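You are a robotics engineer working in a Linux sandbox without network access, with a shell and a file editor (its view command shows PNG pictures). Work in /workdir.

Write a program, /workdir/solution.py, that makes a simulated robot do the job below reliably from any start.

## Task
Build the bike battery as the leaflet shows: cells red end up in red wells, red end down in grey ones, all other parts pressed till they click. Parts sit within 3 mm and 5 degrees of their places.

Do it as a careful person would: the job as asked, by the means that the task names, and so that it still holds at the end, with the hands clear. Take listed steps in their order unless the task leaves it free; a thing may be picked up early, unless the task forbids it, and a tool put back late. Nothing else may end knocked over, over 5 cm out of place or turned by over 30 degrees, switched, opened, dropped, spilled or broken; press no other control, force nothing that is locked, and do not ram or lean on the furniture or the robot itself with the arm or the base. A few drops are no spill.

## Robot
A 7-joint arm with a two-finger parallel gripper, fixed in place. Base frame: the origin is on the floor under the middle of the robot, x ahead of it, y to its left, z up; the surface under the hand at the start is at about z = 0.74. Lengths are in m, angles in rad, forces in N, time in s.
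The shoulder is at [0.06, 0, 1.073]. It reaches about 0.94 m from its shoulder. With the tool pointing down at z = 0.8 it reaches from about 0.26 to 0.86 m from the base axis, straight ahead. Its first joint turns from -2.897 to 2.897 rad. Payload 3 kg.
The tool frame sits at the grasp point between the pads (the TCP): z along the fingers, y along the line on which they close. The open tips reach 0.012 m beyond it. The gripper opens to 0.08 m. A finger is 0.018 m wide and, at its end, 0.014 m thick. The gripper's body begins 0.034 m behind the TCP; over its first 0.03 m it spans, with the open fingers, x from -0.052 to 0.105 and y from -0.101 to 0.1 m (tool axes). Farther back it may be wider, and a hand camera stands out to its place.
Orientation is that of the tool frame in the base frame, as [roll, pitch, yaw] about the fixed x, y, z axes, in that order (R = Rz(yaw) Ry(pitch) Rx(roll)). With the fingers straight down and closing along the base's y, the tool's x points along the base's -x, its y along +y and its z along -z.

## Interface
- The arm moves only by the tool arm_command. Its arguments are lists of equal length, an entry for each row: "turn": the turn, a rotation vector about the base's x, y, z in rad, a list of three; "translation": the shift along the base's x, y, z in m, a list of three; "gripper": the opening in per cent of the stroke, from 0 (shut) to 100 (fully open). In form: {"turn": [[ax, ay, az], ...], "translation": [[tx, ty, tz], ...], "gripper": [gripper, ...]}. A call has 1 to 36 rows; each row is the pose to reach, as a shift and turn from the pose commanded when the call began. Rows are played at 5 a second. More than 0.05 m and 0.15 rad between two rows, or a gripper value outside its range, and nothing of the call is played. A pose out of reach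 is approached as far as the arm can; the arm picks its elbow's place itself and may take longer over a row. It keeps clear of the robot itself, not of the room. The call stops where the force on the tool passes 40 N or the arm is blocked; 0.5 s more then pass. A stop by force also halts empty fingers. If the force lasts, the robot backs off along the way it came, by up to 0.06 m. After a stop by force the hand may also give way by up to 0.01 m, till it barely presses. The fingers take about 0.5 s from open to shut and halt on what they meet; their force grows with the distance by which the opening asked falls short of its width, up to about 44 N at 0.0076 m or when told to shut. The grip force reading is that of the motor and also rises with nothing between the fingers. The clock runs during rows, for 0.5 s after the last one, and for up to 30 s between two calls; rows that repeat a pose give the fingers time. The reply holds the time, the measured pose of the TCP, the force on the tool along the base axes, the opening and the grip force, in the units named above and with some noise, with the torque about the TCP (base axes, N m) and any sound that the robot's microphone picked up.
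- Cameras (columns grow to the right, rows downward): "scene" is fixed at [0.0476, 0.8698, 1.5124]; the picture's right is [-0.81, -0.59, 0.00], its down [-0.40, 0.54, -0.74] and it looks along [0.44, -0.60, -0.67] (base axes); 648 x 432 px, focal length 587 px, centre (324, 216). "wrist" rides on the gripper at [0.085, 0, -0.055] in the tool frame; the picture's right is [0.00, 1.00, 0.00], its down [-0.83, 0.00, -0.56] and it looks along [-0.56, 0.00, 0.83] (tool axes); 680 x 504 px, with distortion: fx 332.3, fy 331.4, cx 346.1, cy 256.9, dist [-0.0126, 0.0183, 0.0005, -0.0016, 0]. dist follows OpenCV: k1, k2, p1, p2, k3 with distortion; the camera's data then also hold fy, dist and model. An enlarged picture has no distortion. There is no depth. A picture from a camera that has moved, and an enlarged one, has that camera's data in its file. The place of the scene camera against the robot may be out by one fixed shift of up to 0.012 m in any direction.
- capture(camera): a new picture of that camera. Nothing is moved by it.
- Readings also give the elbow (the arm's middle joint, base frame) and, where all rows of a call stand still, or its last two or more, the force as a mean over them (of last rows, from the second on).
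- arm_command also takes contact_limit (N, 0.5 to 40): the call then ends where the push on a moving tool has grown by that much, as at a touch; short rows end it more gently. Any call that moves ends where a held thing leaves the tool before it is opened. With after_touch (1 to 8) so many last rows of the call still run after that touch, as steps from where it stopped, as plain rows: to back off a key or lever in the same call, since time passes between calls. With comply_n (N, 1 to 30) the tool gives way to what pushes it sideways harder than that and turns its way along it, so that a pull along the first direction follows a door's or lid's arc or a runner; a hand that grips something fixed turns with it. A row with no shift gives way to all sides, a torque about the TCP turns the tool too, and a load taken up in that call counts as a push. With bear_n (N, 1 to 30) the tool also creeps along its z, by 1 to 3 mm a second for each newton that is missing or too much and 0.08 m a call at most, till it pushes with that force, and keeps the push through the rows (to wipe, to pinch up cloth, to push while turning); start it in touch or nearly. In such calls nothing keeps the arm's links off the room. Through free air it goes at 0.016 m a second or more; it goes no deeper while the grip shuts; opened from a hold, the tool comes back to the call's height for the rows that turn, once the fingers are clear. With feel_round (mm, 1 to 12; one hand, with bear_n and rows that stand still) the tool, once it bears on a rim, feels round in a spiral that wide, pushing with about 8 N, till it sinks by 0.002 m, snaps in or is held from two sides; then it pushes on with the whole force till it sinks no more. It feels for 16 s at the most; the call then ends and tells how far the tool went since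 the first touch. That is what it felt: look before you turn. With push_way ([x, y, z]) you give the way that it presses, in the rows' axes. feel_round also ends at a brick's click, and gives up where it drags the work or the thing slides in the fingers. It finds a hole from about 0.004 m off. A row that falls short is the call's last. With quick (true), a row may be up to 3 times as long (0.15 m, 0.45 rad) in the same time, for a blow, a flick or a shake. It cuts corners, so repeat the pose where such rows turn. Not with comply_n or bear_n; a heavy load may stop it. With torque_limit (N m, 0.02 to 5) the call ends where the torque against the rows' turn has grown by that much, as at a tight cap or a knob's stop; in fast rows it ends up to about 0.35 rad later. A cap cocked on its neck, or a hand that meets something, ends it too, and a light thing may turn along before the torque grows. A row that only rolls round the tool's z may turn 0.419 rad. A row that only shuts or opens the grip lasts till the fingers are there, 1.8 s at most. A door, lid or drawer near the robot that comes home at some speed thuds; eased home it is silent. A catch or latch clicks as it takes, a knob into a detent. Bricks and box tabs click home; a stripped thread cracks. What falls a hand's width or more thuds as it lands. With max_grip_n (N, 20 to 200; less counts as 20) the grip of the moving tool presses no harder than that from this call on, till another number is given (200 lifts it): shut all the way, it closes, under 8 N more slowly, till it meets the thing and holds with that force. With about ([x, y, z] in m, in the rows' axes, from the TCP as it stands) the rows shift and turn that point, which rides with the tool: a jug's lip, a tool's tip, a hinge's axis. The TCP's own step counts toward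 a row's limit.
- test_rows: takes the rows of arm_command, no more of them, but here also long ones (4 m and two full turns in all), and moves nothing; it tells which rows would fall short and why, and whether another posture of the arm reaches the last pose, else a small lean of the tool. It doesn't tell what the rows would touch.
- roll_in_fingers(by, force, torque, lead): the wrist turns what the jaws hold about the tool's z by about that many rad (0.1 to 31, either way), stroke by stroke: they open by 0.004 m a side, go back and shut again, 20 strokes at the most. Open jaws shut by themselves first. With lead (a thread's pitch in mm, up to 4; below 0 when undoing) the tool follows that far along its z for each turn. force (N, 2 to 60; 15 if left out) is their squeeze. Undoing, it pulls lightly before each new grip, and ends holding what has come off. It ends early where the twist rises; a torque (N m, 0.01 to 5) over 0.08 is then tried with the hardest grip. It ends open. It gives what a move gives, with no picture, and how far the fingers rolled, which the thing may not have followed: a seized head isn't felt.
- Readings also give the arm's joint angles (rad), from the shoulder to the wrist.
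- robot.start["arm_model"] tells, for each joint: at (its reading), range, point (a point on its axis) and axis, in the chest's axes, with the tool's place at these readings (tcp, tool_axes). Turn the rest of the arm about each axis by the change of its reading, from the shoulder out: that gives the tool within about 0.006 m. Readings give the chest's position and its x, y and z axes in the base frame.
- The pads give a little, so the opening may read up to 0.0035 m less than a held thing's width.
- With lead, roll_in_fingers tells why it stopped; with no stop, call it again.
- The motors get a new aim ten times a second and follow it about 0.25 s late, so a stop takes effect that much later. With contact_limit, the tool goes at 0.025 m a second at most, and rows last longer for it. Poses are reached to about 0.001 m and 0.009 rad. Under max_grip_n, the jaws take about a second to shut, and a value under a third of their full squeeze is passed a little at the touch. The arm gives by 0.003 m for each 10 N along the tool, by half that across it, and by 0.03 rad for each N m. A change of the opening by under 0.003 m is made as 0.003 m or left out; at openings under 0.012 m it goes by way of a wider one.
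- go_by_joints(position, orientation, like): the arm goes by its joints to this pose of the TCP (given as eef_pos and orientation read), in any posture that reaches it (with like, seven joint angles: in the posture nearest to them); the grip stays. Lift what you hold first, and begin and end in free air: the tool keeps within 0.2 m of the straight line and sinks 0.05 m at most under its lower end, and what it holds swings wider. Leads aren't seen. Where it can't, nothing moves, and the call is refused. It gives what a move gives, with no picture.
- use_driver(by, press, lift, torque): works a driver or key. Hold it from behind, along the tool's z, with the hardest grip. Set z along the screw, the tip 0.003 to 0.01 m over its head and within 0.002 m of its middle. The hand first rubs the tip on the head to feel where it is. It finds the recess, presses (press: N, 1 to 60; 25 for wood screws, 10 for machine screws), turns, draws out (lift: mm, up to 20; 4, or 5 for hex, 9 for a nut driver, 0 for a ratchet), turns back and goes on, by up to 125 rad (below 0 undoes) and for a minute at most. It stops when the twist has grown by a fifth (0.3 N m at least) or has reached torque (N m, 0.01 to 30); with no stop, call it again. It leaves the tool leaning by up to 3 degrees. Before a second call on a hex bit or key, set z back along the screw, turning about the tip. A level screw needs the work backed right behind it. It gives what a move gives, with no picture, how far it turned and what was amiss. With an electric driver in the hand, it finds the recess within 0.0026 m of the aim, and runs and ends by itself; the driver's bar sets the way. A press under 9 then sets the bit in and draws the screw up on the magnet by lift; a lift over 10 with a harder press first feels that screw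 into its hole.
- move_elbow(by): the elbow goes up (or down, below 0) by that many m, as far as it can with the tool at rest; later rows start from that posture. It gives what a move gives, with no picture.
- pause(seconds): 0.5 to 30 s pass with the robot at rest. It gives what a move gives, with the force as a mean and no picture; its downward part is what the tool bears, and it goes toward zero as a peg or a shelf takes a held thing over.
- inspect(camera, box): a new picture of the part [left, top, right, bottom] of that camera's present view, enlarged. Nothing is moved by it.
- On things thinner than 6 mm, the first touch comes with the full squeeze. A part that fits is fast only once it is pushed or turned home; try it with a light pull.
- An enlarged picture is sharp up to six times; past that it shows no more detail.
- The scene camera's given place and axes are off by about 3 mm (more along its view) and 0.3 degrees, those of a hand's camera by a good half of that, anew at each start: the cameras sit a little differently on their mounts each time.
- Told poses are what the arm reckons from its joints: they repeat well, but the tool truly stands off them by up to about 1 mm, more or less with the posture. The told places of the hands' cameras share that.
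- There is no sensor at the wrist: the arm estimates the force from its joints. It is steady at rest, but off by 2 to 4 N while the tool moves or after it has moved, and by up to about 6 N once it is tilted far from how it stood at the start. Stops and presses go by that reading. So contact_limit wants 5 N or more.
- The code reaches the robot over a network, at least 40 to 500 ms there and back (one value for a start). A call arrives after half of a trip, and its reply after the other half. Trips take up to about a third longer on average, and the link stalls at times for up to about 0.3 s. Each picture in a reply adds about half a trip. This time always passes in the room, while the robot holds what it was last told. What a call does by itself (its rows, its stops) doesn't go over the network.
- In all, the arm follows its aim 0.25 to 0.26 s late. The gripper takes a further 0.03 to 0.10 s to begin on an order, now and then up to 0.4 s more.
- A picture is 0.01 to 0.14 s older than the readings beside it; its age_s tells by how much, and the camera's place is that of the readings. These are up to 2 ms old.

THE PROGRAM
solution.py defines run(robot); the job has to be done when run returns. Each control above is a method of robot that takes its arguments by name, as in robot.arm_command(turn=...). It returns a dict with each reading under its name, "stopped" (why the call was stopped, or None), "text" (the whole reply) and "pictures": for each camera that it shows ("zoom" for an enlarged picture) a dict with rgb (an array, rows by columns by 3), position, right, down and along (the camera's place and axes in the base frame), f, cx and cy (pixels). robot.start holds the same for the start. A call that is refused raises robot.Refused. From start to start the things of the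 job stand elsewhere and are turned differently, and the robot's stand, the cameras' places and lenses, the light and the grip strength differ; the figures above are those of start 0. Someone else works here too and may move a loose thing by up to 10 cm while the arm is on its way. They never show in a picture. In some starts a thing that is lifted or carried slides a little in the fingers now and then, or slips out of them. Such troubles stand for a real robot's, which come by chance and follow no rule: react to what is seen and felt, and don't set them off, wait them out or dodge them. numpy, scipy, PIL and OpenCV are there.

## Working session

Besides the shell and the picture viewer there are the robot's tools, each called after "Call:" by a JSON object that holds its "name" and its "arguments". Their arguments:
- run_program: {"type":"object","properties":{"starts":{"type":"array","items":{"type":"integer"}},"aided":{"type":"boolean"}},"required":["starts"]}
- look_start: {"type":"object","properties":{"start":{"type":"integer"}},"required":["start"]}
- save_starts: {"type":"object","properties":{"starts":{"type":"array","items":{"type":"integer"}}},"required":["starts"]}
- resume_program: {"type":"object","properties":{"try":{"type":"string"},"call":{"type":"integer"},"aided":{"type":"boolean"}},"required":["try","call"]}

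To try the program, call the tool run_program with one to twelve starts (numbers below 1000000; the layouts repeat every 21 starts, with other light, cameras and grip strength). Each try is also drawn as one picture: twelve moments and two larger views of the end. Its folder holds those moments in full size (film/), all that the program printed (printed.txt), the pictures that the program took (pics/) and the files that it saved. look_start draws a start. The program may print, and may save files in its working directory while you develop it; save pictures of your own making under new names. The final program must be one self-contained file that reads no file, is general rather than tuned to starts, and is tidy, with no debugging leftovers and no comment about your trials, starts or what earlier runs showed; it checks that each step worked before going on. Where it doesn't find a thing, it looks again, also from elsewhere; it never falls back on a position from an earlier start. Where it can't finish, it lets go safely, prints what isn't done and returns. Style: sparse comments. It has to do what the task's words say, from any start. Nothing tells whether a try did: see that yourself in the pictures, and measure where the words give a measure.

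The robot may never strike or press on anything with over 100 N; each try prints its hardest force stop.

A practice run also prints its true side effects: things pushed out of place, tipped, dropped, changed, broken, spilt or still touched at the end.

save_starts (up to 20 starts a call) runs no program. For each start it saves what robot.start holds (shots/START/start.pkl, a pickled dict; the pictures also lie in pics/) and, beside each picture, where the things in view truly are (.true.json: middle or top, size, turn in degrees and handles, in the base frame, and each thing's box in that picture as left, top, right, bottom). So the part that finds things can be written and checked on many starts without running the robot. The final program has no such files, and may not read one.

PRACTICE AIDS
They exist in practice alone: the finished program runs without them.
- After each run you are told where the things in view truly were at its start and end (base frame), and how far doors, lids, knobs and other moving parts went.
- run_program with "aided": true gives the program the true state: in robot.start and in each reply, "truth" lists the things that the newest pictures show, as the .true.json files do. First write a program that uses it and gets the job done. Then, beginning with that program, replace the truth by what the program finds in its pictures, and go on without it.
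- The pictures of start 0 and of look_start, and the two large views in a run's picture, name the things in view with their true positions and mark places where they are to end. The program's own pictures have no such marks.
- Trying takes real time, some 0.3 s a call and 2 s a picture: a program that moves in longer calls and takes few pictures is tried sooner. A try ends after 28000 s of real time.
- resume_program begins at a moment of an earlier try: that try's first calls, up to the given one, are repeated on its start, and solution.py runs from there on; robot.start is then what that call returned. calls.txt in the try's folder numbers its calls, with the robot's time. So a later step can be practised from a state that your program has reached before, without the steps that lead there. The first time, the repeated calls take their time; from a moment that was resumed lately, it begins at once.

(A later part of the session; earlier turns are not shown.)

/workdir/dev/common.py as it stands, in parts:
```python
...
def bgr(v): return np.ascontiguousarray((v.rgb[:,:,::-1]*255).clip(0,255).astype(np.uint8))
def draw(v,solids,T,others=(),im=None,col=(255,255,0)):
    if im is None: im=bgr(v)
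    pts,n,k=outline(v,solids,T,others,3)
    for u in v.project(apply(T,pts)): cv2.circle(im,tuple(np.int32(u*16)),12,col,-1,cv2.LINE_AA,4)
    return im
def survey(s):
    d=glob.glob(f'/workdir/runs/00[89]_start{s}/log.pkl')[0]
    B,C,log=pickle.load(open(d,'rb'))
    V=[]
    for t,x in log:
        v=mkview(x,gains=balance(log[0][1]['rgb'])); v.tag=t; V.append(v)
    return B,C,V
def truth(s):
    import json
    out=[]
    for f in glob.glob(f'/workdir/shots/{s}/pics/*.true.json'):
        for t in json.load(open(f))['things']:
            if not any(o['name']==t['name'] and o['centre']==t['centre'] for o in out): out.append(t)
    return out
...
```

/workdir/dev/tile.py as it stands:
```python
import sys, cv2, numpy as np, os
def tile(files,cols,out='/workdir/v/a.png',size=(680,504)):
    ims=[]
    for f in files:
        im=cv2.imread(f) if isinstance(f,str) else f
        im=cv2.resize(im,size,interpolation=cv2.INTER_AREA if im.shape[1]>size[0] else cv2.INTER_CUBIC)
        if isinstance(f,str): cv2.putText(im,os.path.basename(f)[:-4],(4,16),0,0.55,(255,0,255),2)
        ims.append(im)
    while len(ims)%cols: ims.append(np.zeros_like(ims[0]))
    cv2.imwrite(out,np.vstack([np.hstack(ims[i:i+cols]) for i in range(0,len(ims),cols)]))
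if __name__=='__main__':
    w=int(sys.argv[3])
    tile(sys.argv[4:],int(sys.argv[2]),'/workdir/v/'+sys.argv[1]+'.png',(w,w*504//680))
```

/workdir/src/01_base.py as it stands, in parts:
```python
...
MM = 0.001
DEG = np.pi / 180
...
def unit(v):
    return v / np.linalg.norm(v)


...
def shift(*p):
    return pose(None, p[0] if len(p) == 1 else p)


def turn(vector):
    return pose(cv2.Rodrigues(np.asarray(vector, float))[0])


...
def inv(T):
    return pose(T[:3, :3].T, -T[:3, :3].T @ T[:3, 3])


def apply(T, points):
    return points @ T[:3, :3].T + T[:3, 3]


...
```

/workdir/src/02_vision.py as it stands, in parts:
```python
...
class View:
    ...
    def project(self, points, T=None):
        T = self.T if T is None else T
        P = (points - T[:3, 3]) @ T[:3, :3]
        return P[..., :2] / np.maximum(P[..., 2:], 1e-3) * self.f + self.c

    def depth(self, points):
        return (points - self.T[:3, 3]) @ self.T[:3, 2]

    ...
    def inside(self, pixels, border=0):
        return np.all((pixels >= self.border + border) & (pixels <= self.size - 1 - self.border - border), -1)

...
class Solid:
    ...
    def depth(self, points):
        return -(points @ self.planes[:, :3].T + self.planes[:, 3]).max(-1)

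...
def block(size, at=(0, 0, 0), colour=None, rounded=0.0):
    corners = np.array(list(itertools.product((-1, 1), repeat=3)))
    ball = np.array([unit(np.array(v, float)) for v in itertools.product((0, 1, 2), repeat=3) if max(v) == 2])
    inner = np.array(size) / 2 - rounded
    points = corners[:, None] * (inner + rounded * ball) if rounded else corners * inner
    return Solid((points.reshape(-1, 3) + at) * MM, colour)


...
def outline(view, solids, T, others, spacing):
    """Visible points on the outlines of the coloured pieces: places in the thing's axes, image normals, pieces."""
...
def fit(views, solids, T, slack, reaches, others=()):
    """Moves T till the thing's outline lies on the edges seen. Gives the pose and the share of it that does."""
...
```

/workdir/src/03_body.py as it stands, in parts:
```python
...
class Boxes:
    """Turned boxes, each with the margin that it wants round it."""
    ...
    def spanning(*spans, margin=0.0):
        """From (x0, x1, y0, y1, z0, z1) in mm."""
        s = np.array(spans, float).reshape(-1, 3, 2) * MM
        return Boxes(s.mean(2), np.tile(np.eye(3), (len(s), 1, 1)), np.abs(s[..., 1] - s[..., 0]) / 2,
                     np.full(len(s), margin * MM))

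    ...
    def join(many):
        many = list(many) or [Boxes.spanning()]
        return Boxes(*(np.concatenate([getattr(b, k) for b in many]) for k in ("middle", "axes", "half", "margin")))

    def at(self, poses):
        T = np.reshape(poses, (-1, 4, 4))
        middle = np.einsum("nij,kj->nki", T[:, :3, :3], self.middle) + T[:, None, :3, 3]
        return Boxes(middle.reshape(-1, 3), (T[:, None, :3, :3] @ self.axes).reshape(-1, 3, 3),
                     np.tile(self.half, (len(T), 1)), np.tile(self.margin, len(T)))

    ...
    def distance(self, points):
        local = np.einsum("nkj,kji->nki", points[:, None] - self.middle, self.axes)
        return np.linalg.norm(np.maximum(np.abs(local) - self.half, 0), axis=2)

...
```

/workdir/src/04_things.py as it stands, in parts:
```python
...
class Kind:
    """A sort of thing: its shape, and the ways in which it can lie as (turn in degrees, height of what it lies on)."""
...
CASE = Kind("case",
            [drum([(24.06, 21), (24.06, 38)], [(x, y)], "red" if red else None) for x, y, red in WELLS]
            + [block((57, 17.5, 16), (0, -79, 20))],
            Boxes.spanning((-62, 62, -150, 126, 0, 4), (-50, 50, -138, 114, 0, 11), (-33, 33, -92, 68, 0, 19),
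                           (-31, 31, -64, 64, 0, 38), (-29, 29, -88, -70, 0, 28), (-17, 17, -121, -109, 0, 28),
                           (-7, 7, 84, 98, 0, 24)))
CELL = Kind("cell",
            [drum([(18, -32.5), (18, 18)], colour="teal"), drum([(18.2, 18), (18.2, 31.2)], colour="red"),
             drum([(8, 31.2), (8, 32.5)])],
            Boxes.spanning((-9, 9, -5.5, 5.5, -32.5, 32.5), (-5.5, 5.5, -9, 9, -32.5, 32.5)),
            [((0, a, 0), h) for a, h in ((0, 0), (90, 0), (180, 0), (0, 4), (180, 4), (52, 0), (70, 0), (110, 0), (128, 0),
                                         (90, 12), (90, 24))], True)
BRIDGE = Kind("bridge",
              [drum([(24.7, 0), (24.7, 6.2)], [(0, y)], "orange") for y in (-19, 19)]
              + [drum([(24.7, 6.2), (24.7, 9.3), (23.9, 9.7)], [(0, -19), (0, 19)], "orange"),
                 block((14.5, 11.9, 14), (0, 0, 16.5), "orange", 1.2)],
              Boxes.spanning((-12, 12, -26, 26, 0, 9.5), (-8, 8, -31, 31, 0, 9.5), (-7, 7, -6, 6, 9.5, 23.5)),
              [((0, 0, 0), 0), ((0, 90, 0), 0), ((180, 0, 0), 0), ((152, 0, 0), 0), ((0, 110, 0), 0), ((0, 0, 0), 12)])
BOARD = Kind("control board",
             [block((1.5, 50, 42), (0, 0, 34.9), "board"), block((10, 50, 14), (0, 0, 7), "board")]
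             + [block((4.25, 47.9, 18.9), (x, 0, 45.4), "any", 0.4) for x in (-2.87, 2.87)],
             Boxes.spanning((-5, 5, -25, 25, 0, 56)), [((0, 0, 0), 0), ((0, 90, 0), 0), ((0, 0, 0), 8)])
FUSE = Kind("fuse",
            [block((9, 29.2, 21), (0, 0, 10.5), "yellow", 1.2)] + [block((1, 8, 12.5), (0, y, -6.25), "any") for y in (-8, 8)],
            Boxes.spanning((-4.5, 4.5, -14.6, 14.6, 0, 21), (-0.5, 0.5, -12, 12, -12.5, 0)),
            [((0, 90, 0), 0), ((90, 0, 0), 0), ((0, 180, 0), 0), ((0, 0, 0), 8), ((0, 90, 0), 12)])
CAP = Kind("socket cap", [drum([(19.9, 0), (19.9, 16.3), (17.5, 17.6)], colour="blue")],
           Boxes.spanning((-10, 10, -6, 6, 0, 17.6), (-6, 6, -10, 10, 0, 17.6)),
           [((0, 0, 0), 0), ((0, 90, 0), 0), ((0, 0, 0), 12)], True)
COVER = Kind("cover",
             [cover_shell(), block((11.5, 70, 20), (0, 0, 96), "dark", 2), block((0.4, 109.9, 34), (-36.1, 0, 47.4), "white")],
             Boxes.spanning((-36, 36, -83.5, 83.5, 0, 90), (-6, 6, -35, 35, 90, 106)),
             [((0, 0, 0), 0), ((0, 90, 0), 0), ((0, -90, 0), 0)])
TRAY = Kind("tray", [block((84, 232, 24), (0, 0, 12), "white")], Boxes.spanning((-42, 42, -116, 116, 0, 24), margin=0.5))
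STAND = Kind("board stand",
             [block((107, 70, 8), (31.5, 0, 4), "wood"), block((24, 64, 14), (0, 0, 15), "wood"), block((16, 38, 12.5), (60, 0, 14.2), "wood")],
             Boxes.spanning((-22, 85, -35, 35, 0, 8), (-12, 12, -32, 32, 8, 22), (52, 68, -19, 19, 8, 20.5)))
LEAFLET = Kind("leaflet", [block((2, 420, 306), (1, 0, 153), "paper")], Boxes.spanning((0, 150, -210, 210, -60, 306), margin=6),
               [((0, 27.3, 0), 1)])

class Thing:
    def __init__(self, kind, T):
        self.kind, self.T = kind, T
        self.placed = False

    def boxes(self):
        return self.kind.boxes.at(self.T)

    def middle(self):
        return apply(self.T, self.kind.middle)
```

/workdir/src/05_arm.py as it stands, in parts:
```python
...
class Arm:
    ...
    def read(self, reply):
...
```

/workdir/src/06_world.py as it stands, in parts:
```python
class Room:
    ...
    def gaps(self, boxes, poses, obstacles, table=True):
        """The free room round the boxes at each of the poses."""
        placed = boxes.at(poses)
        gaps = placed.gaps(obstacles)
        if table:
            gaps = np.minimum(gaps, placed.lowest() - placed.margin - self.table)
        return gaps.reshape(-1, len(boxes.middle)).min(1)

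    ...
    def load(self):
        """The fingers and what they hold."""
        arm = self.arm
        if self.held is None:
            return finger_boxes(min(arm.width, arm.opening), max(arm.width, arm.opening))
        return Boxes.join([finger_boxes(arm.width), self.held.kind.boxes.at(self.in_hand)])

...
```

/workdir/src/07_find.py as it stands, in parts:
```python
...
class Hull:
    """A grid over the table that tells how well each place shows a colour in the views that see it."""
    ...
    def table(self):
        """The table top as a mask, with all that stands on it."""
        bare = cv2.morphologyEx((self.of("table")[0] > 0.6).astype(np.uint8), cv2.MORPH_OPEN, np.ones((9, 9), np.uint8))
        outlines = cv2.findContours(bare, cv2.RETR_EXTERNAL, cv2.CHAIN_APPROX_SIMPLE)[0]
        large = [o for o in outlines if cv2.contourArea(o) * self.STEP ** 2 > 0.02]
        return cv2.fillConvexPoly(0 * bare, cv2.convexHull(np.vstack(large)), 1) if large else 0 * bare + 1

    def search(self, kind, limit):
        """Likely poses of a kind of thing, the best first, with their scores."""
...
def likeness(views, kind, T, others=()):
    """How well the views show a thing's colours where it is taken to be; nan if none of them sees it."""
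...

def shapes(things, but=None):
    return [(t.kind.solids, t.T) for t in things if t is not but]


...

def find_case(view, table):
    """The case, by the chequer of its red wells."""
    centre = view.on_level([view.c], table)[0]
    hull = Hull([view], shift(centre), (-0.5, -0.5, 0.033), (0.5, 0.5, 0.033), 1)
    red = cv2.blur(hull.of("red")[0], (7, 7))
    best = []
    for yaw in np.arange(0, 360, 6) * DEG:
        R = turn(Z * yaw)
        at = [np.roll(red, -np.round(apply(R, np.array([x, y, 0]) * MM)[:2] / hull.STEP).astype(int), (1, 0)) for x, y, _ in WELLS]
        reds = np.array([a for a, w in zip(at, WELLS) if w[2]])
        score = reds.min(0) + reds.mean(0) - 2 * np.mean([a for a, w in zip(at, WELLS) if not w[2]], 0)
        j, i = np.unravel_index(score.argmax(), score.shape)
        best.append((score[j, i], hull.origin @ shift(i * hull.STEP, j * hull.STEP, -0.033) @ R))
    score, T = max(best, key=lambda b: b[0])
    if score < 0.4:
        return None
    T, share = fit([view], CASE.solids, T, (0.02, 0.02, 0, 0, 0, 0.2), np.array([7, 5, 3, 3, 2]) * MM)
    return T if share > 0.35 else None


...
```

View /workdir/v/a.png

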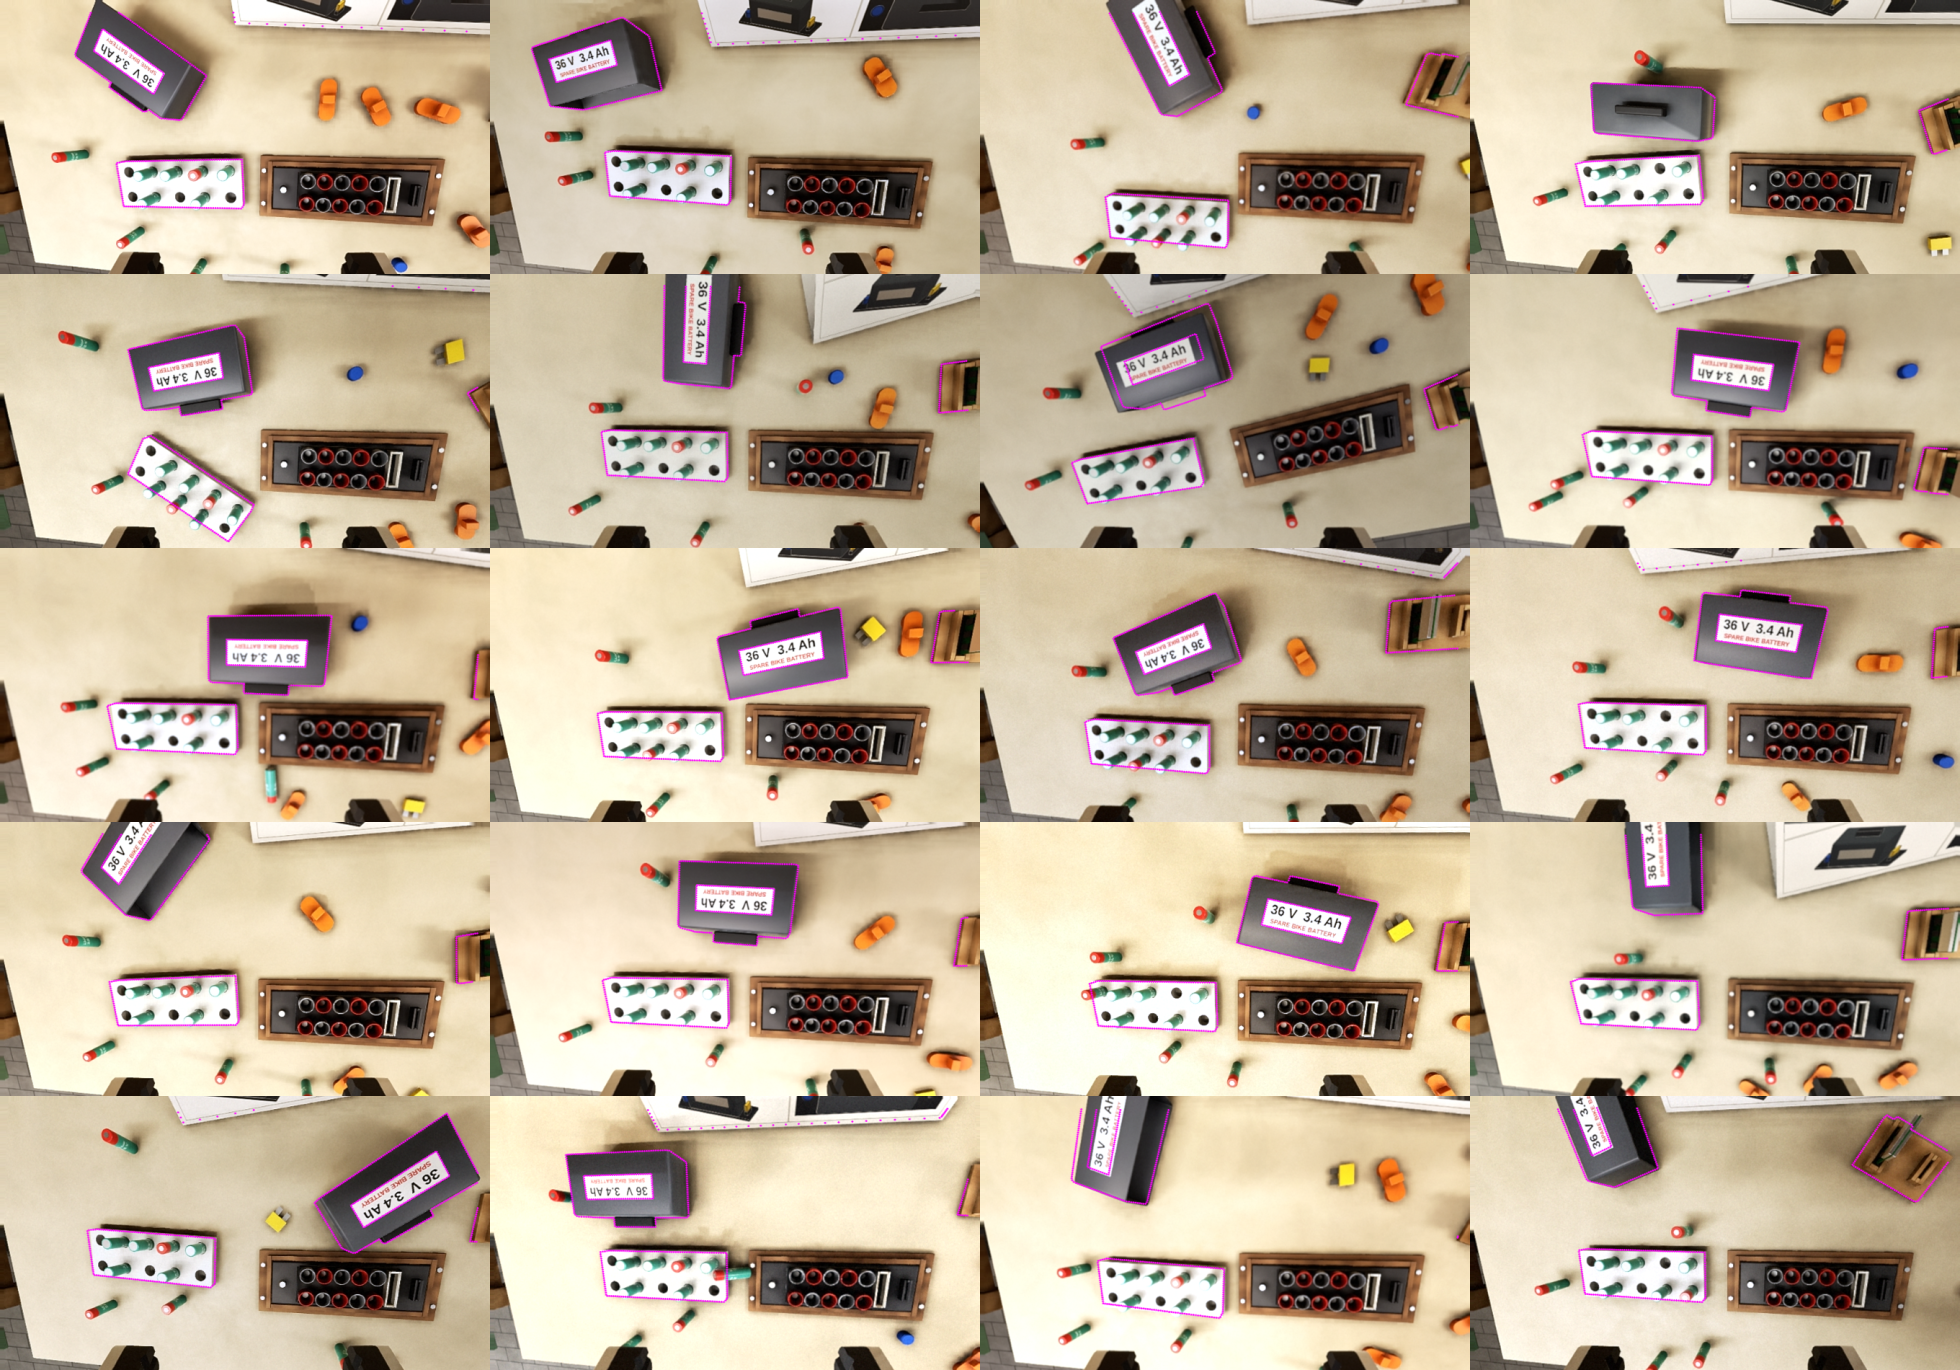

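```bash
cd /workdir && python3 - <<'EOF'
s=open('/workdir/src/04_things.py').read()
a=s.index('STAND = Kind'); b=s.index('LEAFLET = Kind')
s=s[:a]+'''STAND = Kind("board stand", [block((107, 70, 8), (0, 0, 4), "wood")],
             Boxes.spanning((-53.5, 53.5, -35, 35, 0, 8), (19.5, 43.5, -32, 32, 8, 22), (-43.5, -19.5, -32, 32, 8, 22)))
'''+s[b:]
s=s.replace("[((0, 0, 0), 0), ((0, 90, 0), 0), ((0, 0, 0), 8)])","[((0, 0, 0), 0), ((0, 90, 0), 0)])")
s=s.replace('''        self.placed = False
''','''        self.placed = False
        self.level = False
''')
open('/workdir/src/04_things.py','w').write(s)
s=open('/workdir/src/07_find.py').read()
a=s.index('def shapes('); b=s.index('def find_case(')
s=s[:a]+'''def shapes(things, near, but=None):
    """The things round a place that may hide it."""
    return [(t.kind.solids, t.T) for t in things if t is not but and np.linalg.norm(t.middle() - near) < t.kind.radius + 0.15]


def judged(views, kind, T, others):
    """A pose fitted to the views, with how well it agrees with them."""
    reaches = np.geomspace(2 * kind.grain, 2 * MM, 6)
    lean = (0, 0, 0) if kind in FURNITURE else (0.01, 0.2, 0.2)
    T, _ = fit(views, kind.solids, T, (0.02, 0.02, 0, 0, 0, 0.3), reaches[:3], others)
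    T, share = fit(views, kind.solids, T, (0.02, 0.02, *lean, 0.3), reaches[3:], others)
    return share * np.nan_to_num(likeness(views, kind, T, others)), T


def levelled(thing, table, things):
    """Sets a thing square on what it stands on, if it is nearly so."""
    up = thing.T[2, :3]
    axis = thing.T[:3, np.abs(up).argmax()] * np.sign(up[np.abs(up).argmax()])
    if thing.kind.round and abs(up[2]) < 0.5:
        axis = unit(Z - thing.T[:3, 2] * up[2])
    middle, floor = thing.middle(), table
    for other in things:
        if abs(up[2]) > 0.9 and (thing.kind, other.kind) in SOCKETS and other.boxes().distance(middle[None] * (1, 1, 0) + table * Z).min() < MM:
            floor += SOCKETS[thing.kind, other.kind] * MM
    T = shift(middle) @ turn(np.cross(axis, Z)) @ shift(-middle) @ thing.T
    drop = apply(T, thing.kind.points)[:, 2].min() - floor
    thing.level = axis[2] > np.cos(8 * DEG) and abs(drop) < (8 if floor > table else 5) * MM
    if thing.level:
        thing.T = shift(0, 0, -drop) @ T
    return thing


def locate(hull, kind, count, known):
    """Up to so many things of a kind, apart from the known things."""
    guesses = list(itertools.islice(hull.search(kind, 0.3), 40 * count + 20))
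    for stand in (t for t in known if kind is BOARD and t.kind is STAND):
        seats = [stand.T @ shift(x * MM, 0, 8 * MM) for x in (-31.5, 31.5)]
        guesses.insert(0, (9, max(seats, key=lambda T: np.nan_to_num(likeness(hull.views, kind, T)))))
    things = []
    for _ in range(count + 5):
        obstacles = Boxes.join(t.boxes() for t in known + things if (kind, t.kind) not in SOCKETS)
        guesses = [g for g in guesses if kind.boxes.at(g[1]).gaps(obstacles).min() > -0.004 - kind.grain]
        if not guesses or len(things) == count:
            break
        top, middle = guesses[0][0], apply(guesses[0][1], kind.middle)
        near = [np.linalg.norm(apply(T, kind.middle) - middle) < 0.5 * kind.radius for _, T in guesses]
        rivals = [T for (score, T), n in zip(guesses, near) if n and score > top - 0.16][:8]
        if kind in (COVER, FUSE):
            rivals += [shift(middle) @ turn(Z * a * DEG) @ shift(-middle) @ rivals[0] for a in (90, 180, 270)]
        guesses = [g for g, n in zip(guesses, near) if not n]
        others = shapes(known + things, middle)
        merit, T = max((judged(hull.views, kind, T, others) for T in rivals), key=lambda r: r[0])
        if merit > 0.2:
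            things.append(Thing(kind, T))
        LOG.append((kind.name, top, len(rivals), merit, T))
    return things


LOG = []


'''+s[b:]
open('/workdir/src/07_find.py','w').write(s)
s=open('/workdir/src/04_things.py').read()
s=s.replace('''

class Thing:''','''FURNITURE = (LEAFLET, TRAY, STAND)
SOCKETS = {(CELL, TRAY): 4, (BOARD, STAND): 8, (FUSE, STAND): 8}


class Thing:''')
open('/workdir/src/04_things.py','w').write(s)
EOF
cat > dev/d3.py <<'EOF'
exec(open('/workdir/dev/common.py').read())
names={CELL:'battery cell',BRIDGE:'cell bridge',BOARD:'control board'}
for s in map(int,sys.argv[1:]):
    B,C,V=survey(s); S=[v for v in V if v.tag!='cal']; t0=time.time()
    H=Hull(S,B,(-0.27,-0.72,0),(0.54,0.72,0.1)); tr=truth(s)
    m=np.argwhere(H.table())*3; line=f'{s} table x {m[:,1].min()-270} {m[:,1].max()-270} y {m[:,0].min()-720} {m[:,0].max()-720}'
    known=[Thing(CASE,B)]
    for k,n in ((LEAFLET,1),(COVER,1),(TRAY,1),(STAND,1),(CELL,10),(BRIDGE,5),(FUSE,1),(CAP,1),(BOARD,1)):
        LOG.clear(); new=locate(H,k,n,known); 
        if k not in FURNITURE: [levelled(t,B[2,3],known) for t in new]
        known+=new
        line+=f' | {k.name[-5:]} {len(new)}/{len(LOG)} {min(l[3] for l in LOG):.2f}'+(f' L{sum(not t.level for t in new)}' if k not in FURNITURE and not all(t.level for t in new) else '')
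        if k in names:
            P=np.array([t['centre'] for t in tr if t['name']==names[k]]); TT=[t for t in tr if t['name']==names[k]]
            e=[np.linalg.norm(P-t.middle(),axis=1) for t in new]; line+=f' e{max(x.min() for x in e)/MM:.1f}'
            if any(abs(np.degrees(np.arccos(t.T[2,2].clip(-1,1)))-TT[x.argmin()]['tilt'])>4 for t,x in zip(new,e)): line+=' TILT'
        if k in (FUSE,CAP,COVER): line+=' '+'xyz'[np.abs(new[0].T[2,:3]).argmax()]
    print(line,f'{time.time()-t0:.0f}s',flush=True)
    pickle.dump((B,C,[(t.kind.name,t.T,t.level) for t in known],H.table(),H.origin),open(f'/workdir/dev/world{s}.pkl','wb'))
    ims=[]
    for k in (FUSE,COVER):
        t=[t for t in known if t.kind is k][0]; v=min(S,key=lambda v:np.linalg.norm(v.project(t.middle()[None])[0]-(340,200)))
        w=int(k.radius*2.6*332/v.depth(t.middle())); ims.append(cv2.resize(cv2.getRectSubPix(draw(v,k.solids,t.T,col=(255,0,255)),(w,w),tuple(v.project(t.middle()[None])[0])),(160,160),interpolation=cv2.INTER_CUBIC))
    cv2.imwrite(f'/workdir/v/s{s:02d}.png',np.hstack(ims))
EOF
export OMP_NUM_THREADS=1 OPENBLAS_NUM_THREADS=1; (python3 -W ignore dev/d3.py 0 1 2 3 4 5 6 7 8 9 > v/o1.txt 2>&1 &  python3 -W ignore dev/d3.py 10 11 12 13 14 15 16 17 18 19 > v/o2.txt 2>&1; wait); cat v/o1.txt v/o2.txt; python3 -c "
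import sys,glob; sys.path.insert(0,'dev')
from tile import tile
tile(sorted(glob.glob('v/s??.png')),5,'v/a.png',(320,160))"
```

```text
0 table x -213 525 y -690 666 | aflet 1/1 0.82 | cover 1/1 0.91 x | tray 1/1 0.32 | stand 1/1 0.62 | cell 10/10 0.40 e2.0 | ridge 5/5 0.73 e1.2 | fuse 1/1 0.73 x | t cap 1/1 0.98 z | board 1/1 0.40 e0.5 13s
1 table x -264 528 y -690 666 | aflet 1/1 0.81 | cover 1/1 0.86 x | tray 1/1 0.47 | stand 1/1 0.49 | cell 10/10 0.41 e1.3 | ridge 5/5 0.70 e1.6 | fuse 1/1 0.74 x | t cap 1/1 0.99 z | board 1/1 0.39 e0.5 14s
2 table x -270 531 y -690 720 | aflet 1/1 0.76 | cover 1/1 0.84 x | tray 1/1 0.33 | stand 1/1 0.48 | cell 10/10 0.27 e1.3 | ridge 5/5 0.80 e1.9 | fuse 1/1 0.59 x | t cap 1/1 0.92 z | board 1/1 0.32 e1.6 13s
3 table x -270 522 y -690 666 | aflet 1/1 0.87 | cover 1/1 0.82 z | tray 1/1 0.39 | stand 1/1 0.63 | cell 9/10 0.12 e1.3 | ridge 5/5 0.87 e1.2 | fuse 1/1 0.81 x | t cap 1/1 0.96 z | board 1/1 0.38 e0.9 13s
4 table x -210 525 y -690 666 | aflet 1/1 0.86 | cover 1/1 0.86 x | tray 1/1 0.31 | stand 1/1 0.52 | cell 10/10 0.34 e2.5 | ridge 5/5 0.61 e1.0 | fuse 1/1 0.69 x | t cap 1/1 0.98 z | board 1/1 0.36 e0.5 13s
5 table x -216 528 y -690 666 | aflet 1/1 0.73 | cover 1/1 0.81 x | tray 1/1 0.40 | stand 1/1 0.60 | cell 10/10 0.39 e2.0 | ridge 5/5 0.73 e1.8 | fuse 1/1 0.71 x | t cap 1/1 0.95 z | board 1/1 0.40 e1.1 14s
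6 table x -210 531 y -690 669 | aflet 1/1 0.68 | cover 1/1 0.30 x | tray 1/1 0.29 | stand 1/1 0.55 | cell 10/10 0.35 e2.7 | ridge 5/5 0.67 e2.6 | fuse 1/1 0.65 x | t cap 1/1 0.78 z | board 1/1 0.26 e2.5 14s
7 table x -216 534 y -690 669 | aflet 1/1 0.70 | cover 1/1 0.84 x | tray 1/1 0.38 | stand 1/1 0.62 | cell 10/10 0.29 e1.6 | ridge 5/5 0.64 L1 e4.1 TILT | fuse 1/1 0.64 x | t cap 1/1 0.92 z | board 1/1 0.29 e0.8 13s
8 table x -270 534 y -693 669 | aflet 1/1 0.69 | cover 1/1 0.83 x | tray 1/1 0.30 | stand 1/1 0.39 | cell 10/11 0.08 e1.8 | ridge 5/5 0.67 e2.1 | fuse 1/1 0.82 x | t cap 1/1 0.75 L1 z | board 1/1 0.25 e1.2 15s
9 table x -210 528 y -690 666 | aflet 1/1 0.68 | cover 1/1 0.81 x | tray 1/1 0.36 | stand 1/1 0.55 | cell 10/10 0.41 e2.4 | ridge 5/5 0.75 e0.8 | fuse 1/1 0.67 x | t cap 1/1 0.99 z | board 1/1 0.36 e1.2 14s
10 table x -210 525 y -690 666 | aflet 1/1 0.84 | cover 1/1 0.87 x | tray 1/1 0.40 | stand 1/1 0.46 | cell 10/10 0.29 e2.0 | ridge 5/5 0.78 e1.3 | fuse 1/1 0.88 x | t cap 1/1 0.93 z | board 1/3 0.18 e778.7 14s
11 table x -219 531 y -690 669 | aflet 1/1 0.63 | cover 1/1 0.82 x | tray 1/1 0.37 | stand 1/1 0.57 | cell 10/10 0.32 e1.7 | ridge 5/5 0.58 e1.7 | fuse 1/1 0.67 x | t cap 1/1 0.95 z | board 1/1 0.32 e0.7 13s
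12 table x -270 531 y -693 666 | aflet 1/1 0.80 | cover 1/1 0.83 x | tray 1/1 0.39 | stand 1/1 0.50 | cell 10/10 0.38 e1.3 | ridge 5/5 0.65 e1.3 | fuse 1/1 0.71 x | t cap 1/1 0.97 z | board 1/1 0.41 e1.2 13s
13 table x -210 525 y -690 666 | aflet 1/1 0.83 | cover 1/1 0.84 x | tray 1/1 0.41 | stand 1/1 0.61 | cell 9/9 0.33 e1.7 | ridge 5/5 0.66 e1.2 | fuse 1/1 0.81 x | t cap 1/1 0.94 z | board 1/1 0.36 e0.7 12s
14 table x -270 525 y -696 666 | aflet 1/1 0.80 | cover 1/1 0.86 x | tray 1/1 0.44 | stand 1/1 0.51 | cell 10/10 0.35 e1.4 | ridge 5/5 0.72 e1.2 | fuse 1/1 0.86 x | t cap 1/1 0.96 z | board 1/1 0.35 e1.4 15s
15 table x -270 525 y -690 666 | aflet 1/1 0.88 | cover 1/1 0.87 x | tray 1/1 0.50 | stand 1/1 0.67 | cell 10/10 0.35 e2.0 | ridge 5/5 0.54 e1.8 | fuse 1/1 0.67 x | t cap 1/1 0.96 z | board 1/1 0.30 e0.8 14s
16 table x -225 528 y -690 666 | aflet 1/1 0.72 | cover 1/1 0.84 x | tray 1/1 0.37 | stand 1/1 0.56 | cell 10/10 0.37 e1.7 | ridge 5/5 0.65 e1.1 | fuse 1/1 0.94 x | t cap 1/1 0.99 z | board 1/1 0.42 e0.5 15s
17 table x -225 531 y -690 669 | aflet 1/1 0.73 | cover 1/1 0.83 x | tray 1/1 0.47 | stand 1/1 0.57 | cell 10/10 0.34 L1 e2.7 | ridge 5/5 0.75 e1.9 | fuse 1/1 0.61 x | t cap 1/1 0.97 z | board 1/1 0.35 e1.6 13s
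18 table x -225 537 y -693 666 | aflet 1/1 0.77 | cover 1/1 0.76 x | tray 1/1 0.31 | stand 1/1 0.53 | cell 9/9 0.21 L2 e9.6 | ridge 5/5 0.53 L1 e11.2 TILT | fuse 1/1 0.64 L1 x | t cap 1/1 0.74 x | board 1/1 0.28 e1.0 15s
19 table x -207 534 y -690 666 | aflet 1/1 0.71 | cover 1/1 0.78 x | tray 1/1 0.24 | stand 1/1 0.52 | cell 10/10 0.41 e2.9 | ridge 5/5 0.70 e1.5 | fuse 1/1 0.58 L1 x | t cap 1/1 0.74 z | board 1/1 0.40 e2.4 14s
```

View /workdir/v/a.png

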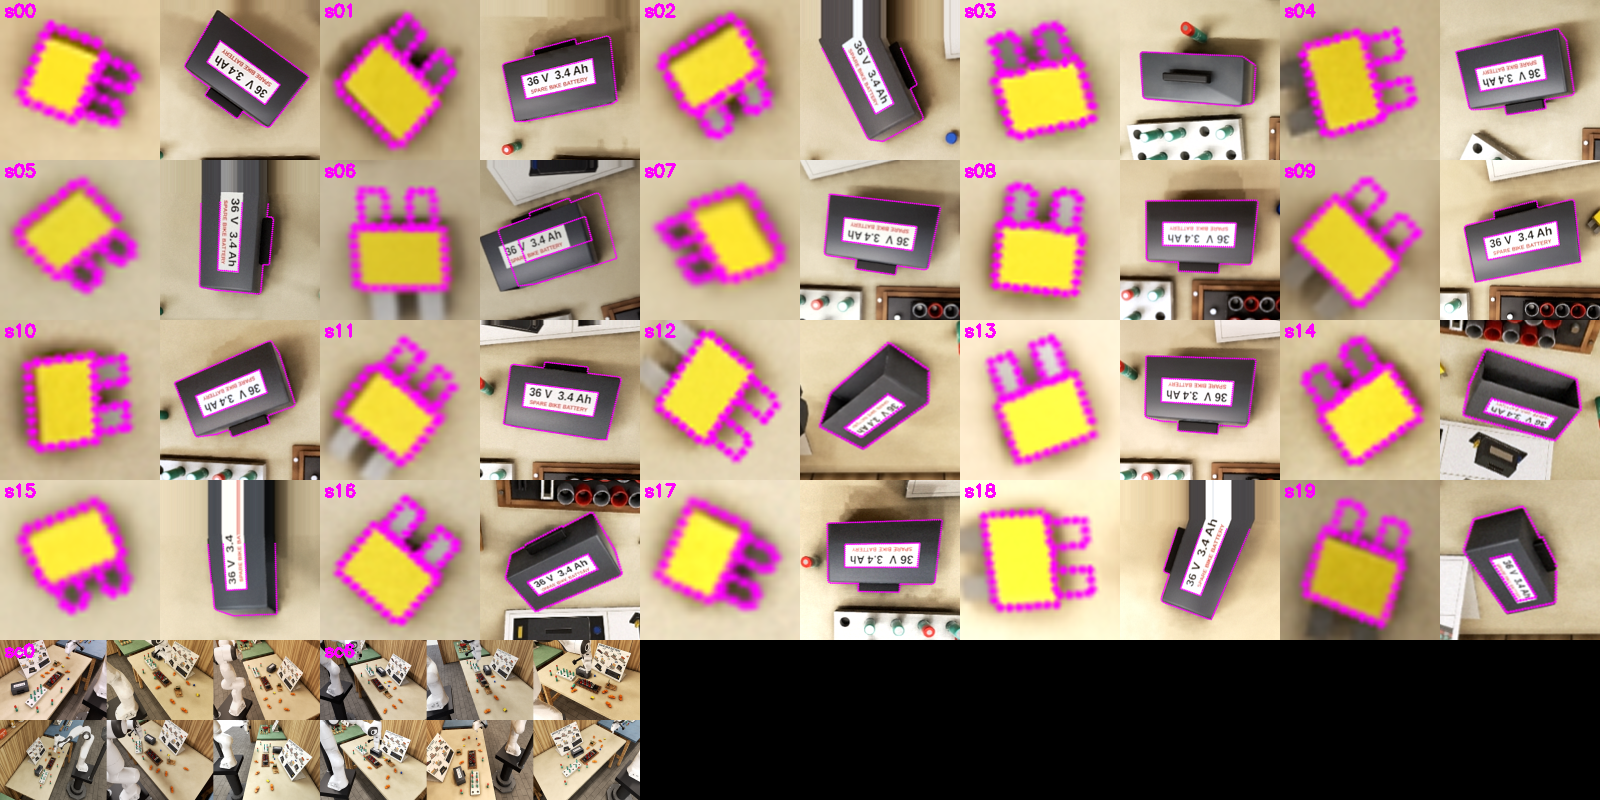

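```bash
cd /workdir && cat >> dev/common.py <<'EOF'
KINDS={k.name:k for k in (CASE,CELL,BRIDGE,BOARD,FUSE,CAP,COVER,TRAY,STAND,LEAFLET)}
def world(s):
    B,C,L,mask,origin=pickle.load(open(f'/workdir/dev/world{s}.pkl','rb'))
    things=[]
    for n,T,l in L:
        t=Thing(KINDS[n],T); t.level=l; things.append(t)
    return B,C,things,mask,origin
def crops(S,p,r,things=(),n=8,size=200):
    row=[]
    for v in S:
        u=v.project(p[None])[0]
        if v.inside(u,0):
            im=bgr(v); w=int(2*r*v.f[0]/v.depth(p)); k=size/w
            im=cv2.warpAffine(im,np.array([[k,0,size/2-k*u[0]],[0,k,size/2-k*u[1]]]),(size,size),flags=cv2.INTER_CUBIC)
            for t in things:
                pts,_,_=outline(v,t.kind.solids,t.T,(),3)
                for q in v.project(apply(t.T,pts)): cv2.circle(im,tuple(np.int32((q-u)*k+size/2)),1,(255,0,255),-1)
            row.append(im)
    return (row+[np.zeros((size,size,3),np.uint8)]*n)[:n]
EOF
python3 -W ignore - <<'EOF'
exec(open('/workdir/dev/common.py').read())
ims=[]
for s in (3,13,18):
    B,C,V=survey(s); S=[v for v in V if v.tag!='cal']; things=world(s)[2]
    for t in truth(s):
        if t['name']=='battery cell' and min(np.linalg.norm(x.middle()-t['centre']) for x in things if x.kind is CELL)>0.005:
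            print(s,apply(inv(B),np.array(t['centre']))); ims+=crops(S,np.array(t['centre']),0.06,[x for x in things if x.kind is CELL])
B,C,V=survey(10); S=[v for v in V if v.tag!='cal']; things=world(10)[2]
st=[t for t in things if t.kind is STAND]; ims+=crops(S,st[0].middle(),0.08,st)
B,C,V=survey(6); S=[v for v in V if v.tag!='cal']; things=world(6)[2]
st=[t for t in things if t.kind is COVER]; ims+=crops(S,st[0].middle(),0.14,st)
tile(ims,8,'v/a.png',(200,200))
EOF
```

```text
3 [0.2  0.26 0.03]
13 [-0.06  0.48  0.03]
18 [-0.1   0.46  0.03]
18 [0.03 0.44 0.03]
18 [-0.03  0.32  0.04]
```

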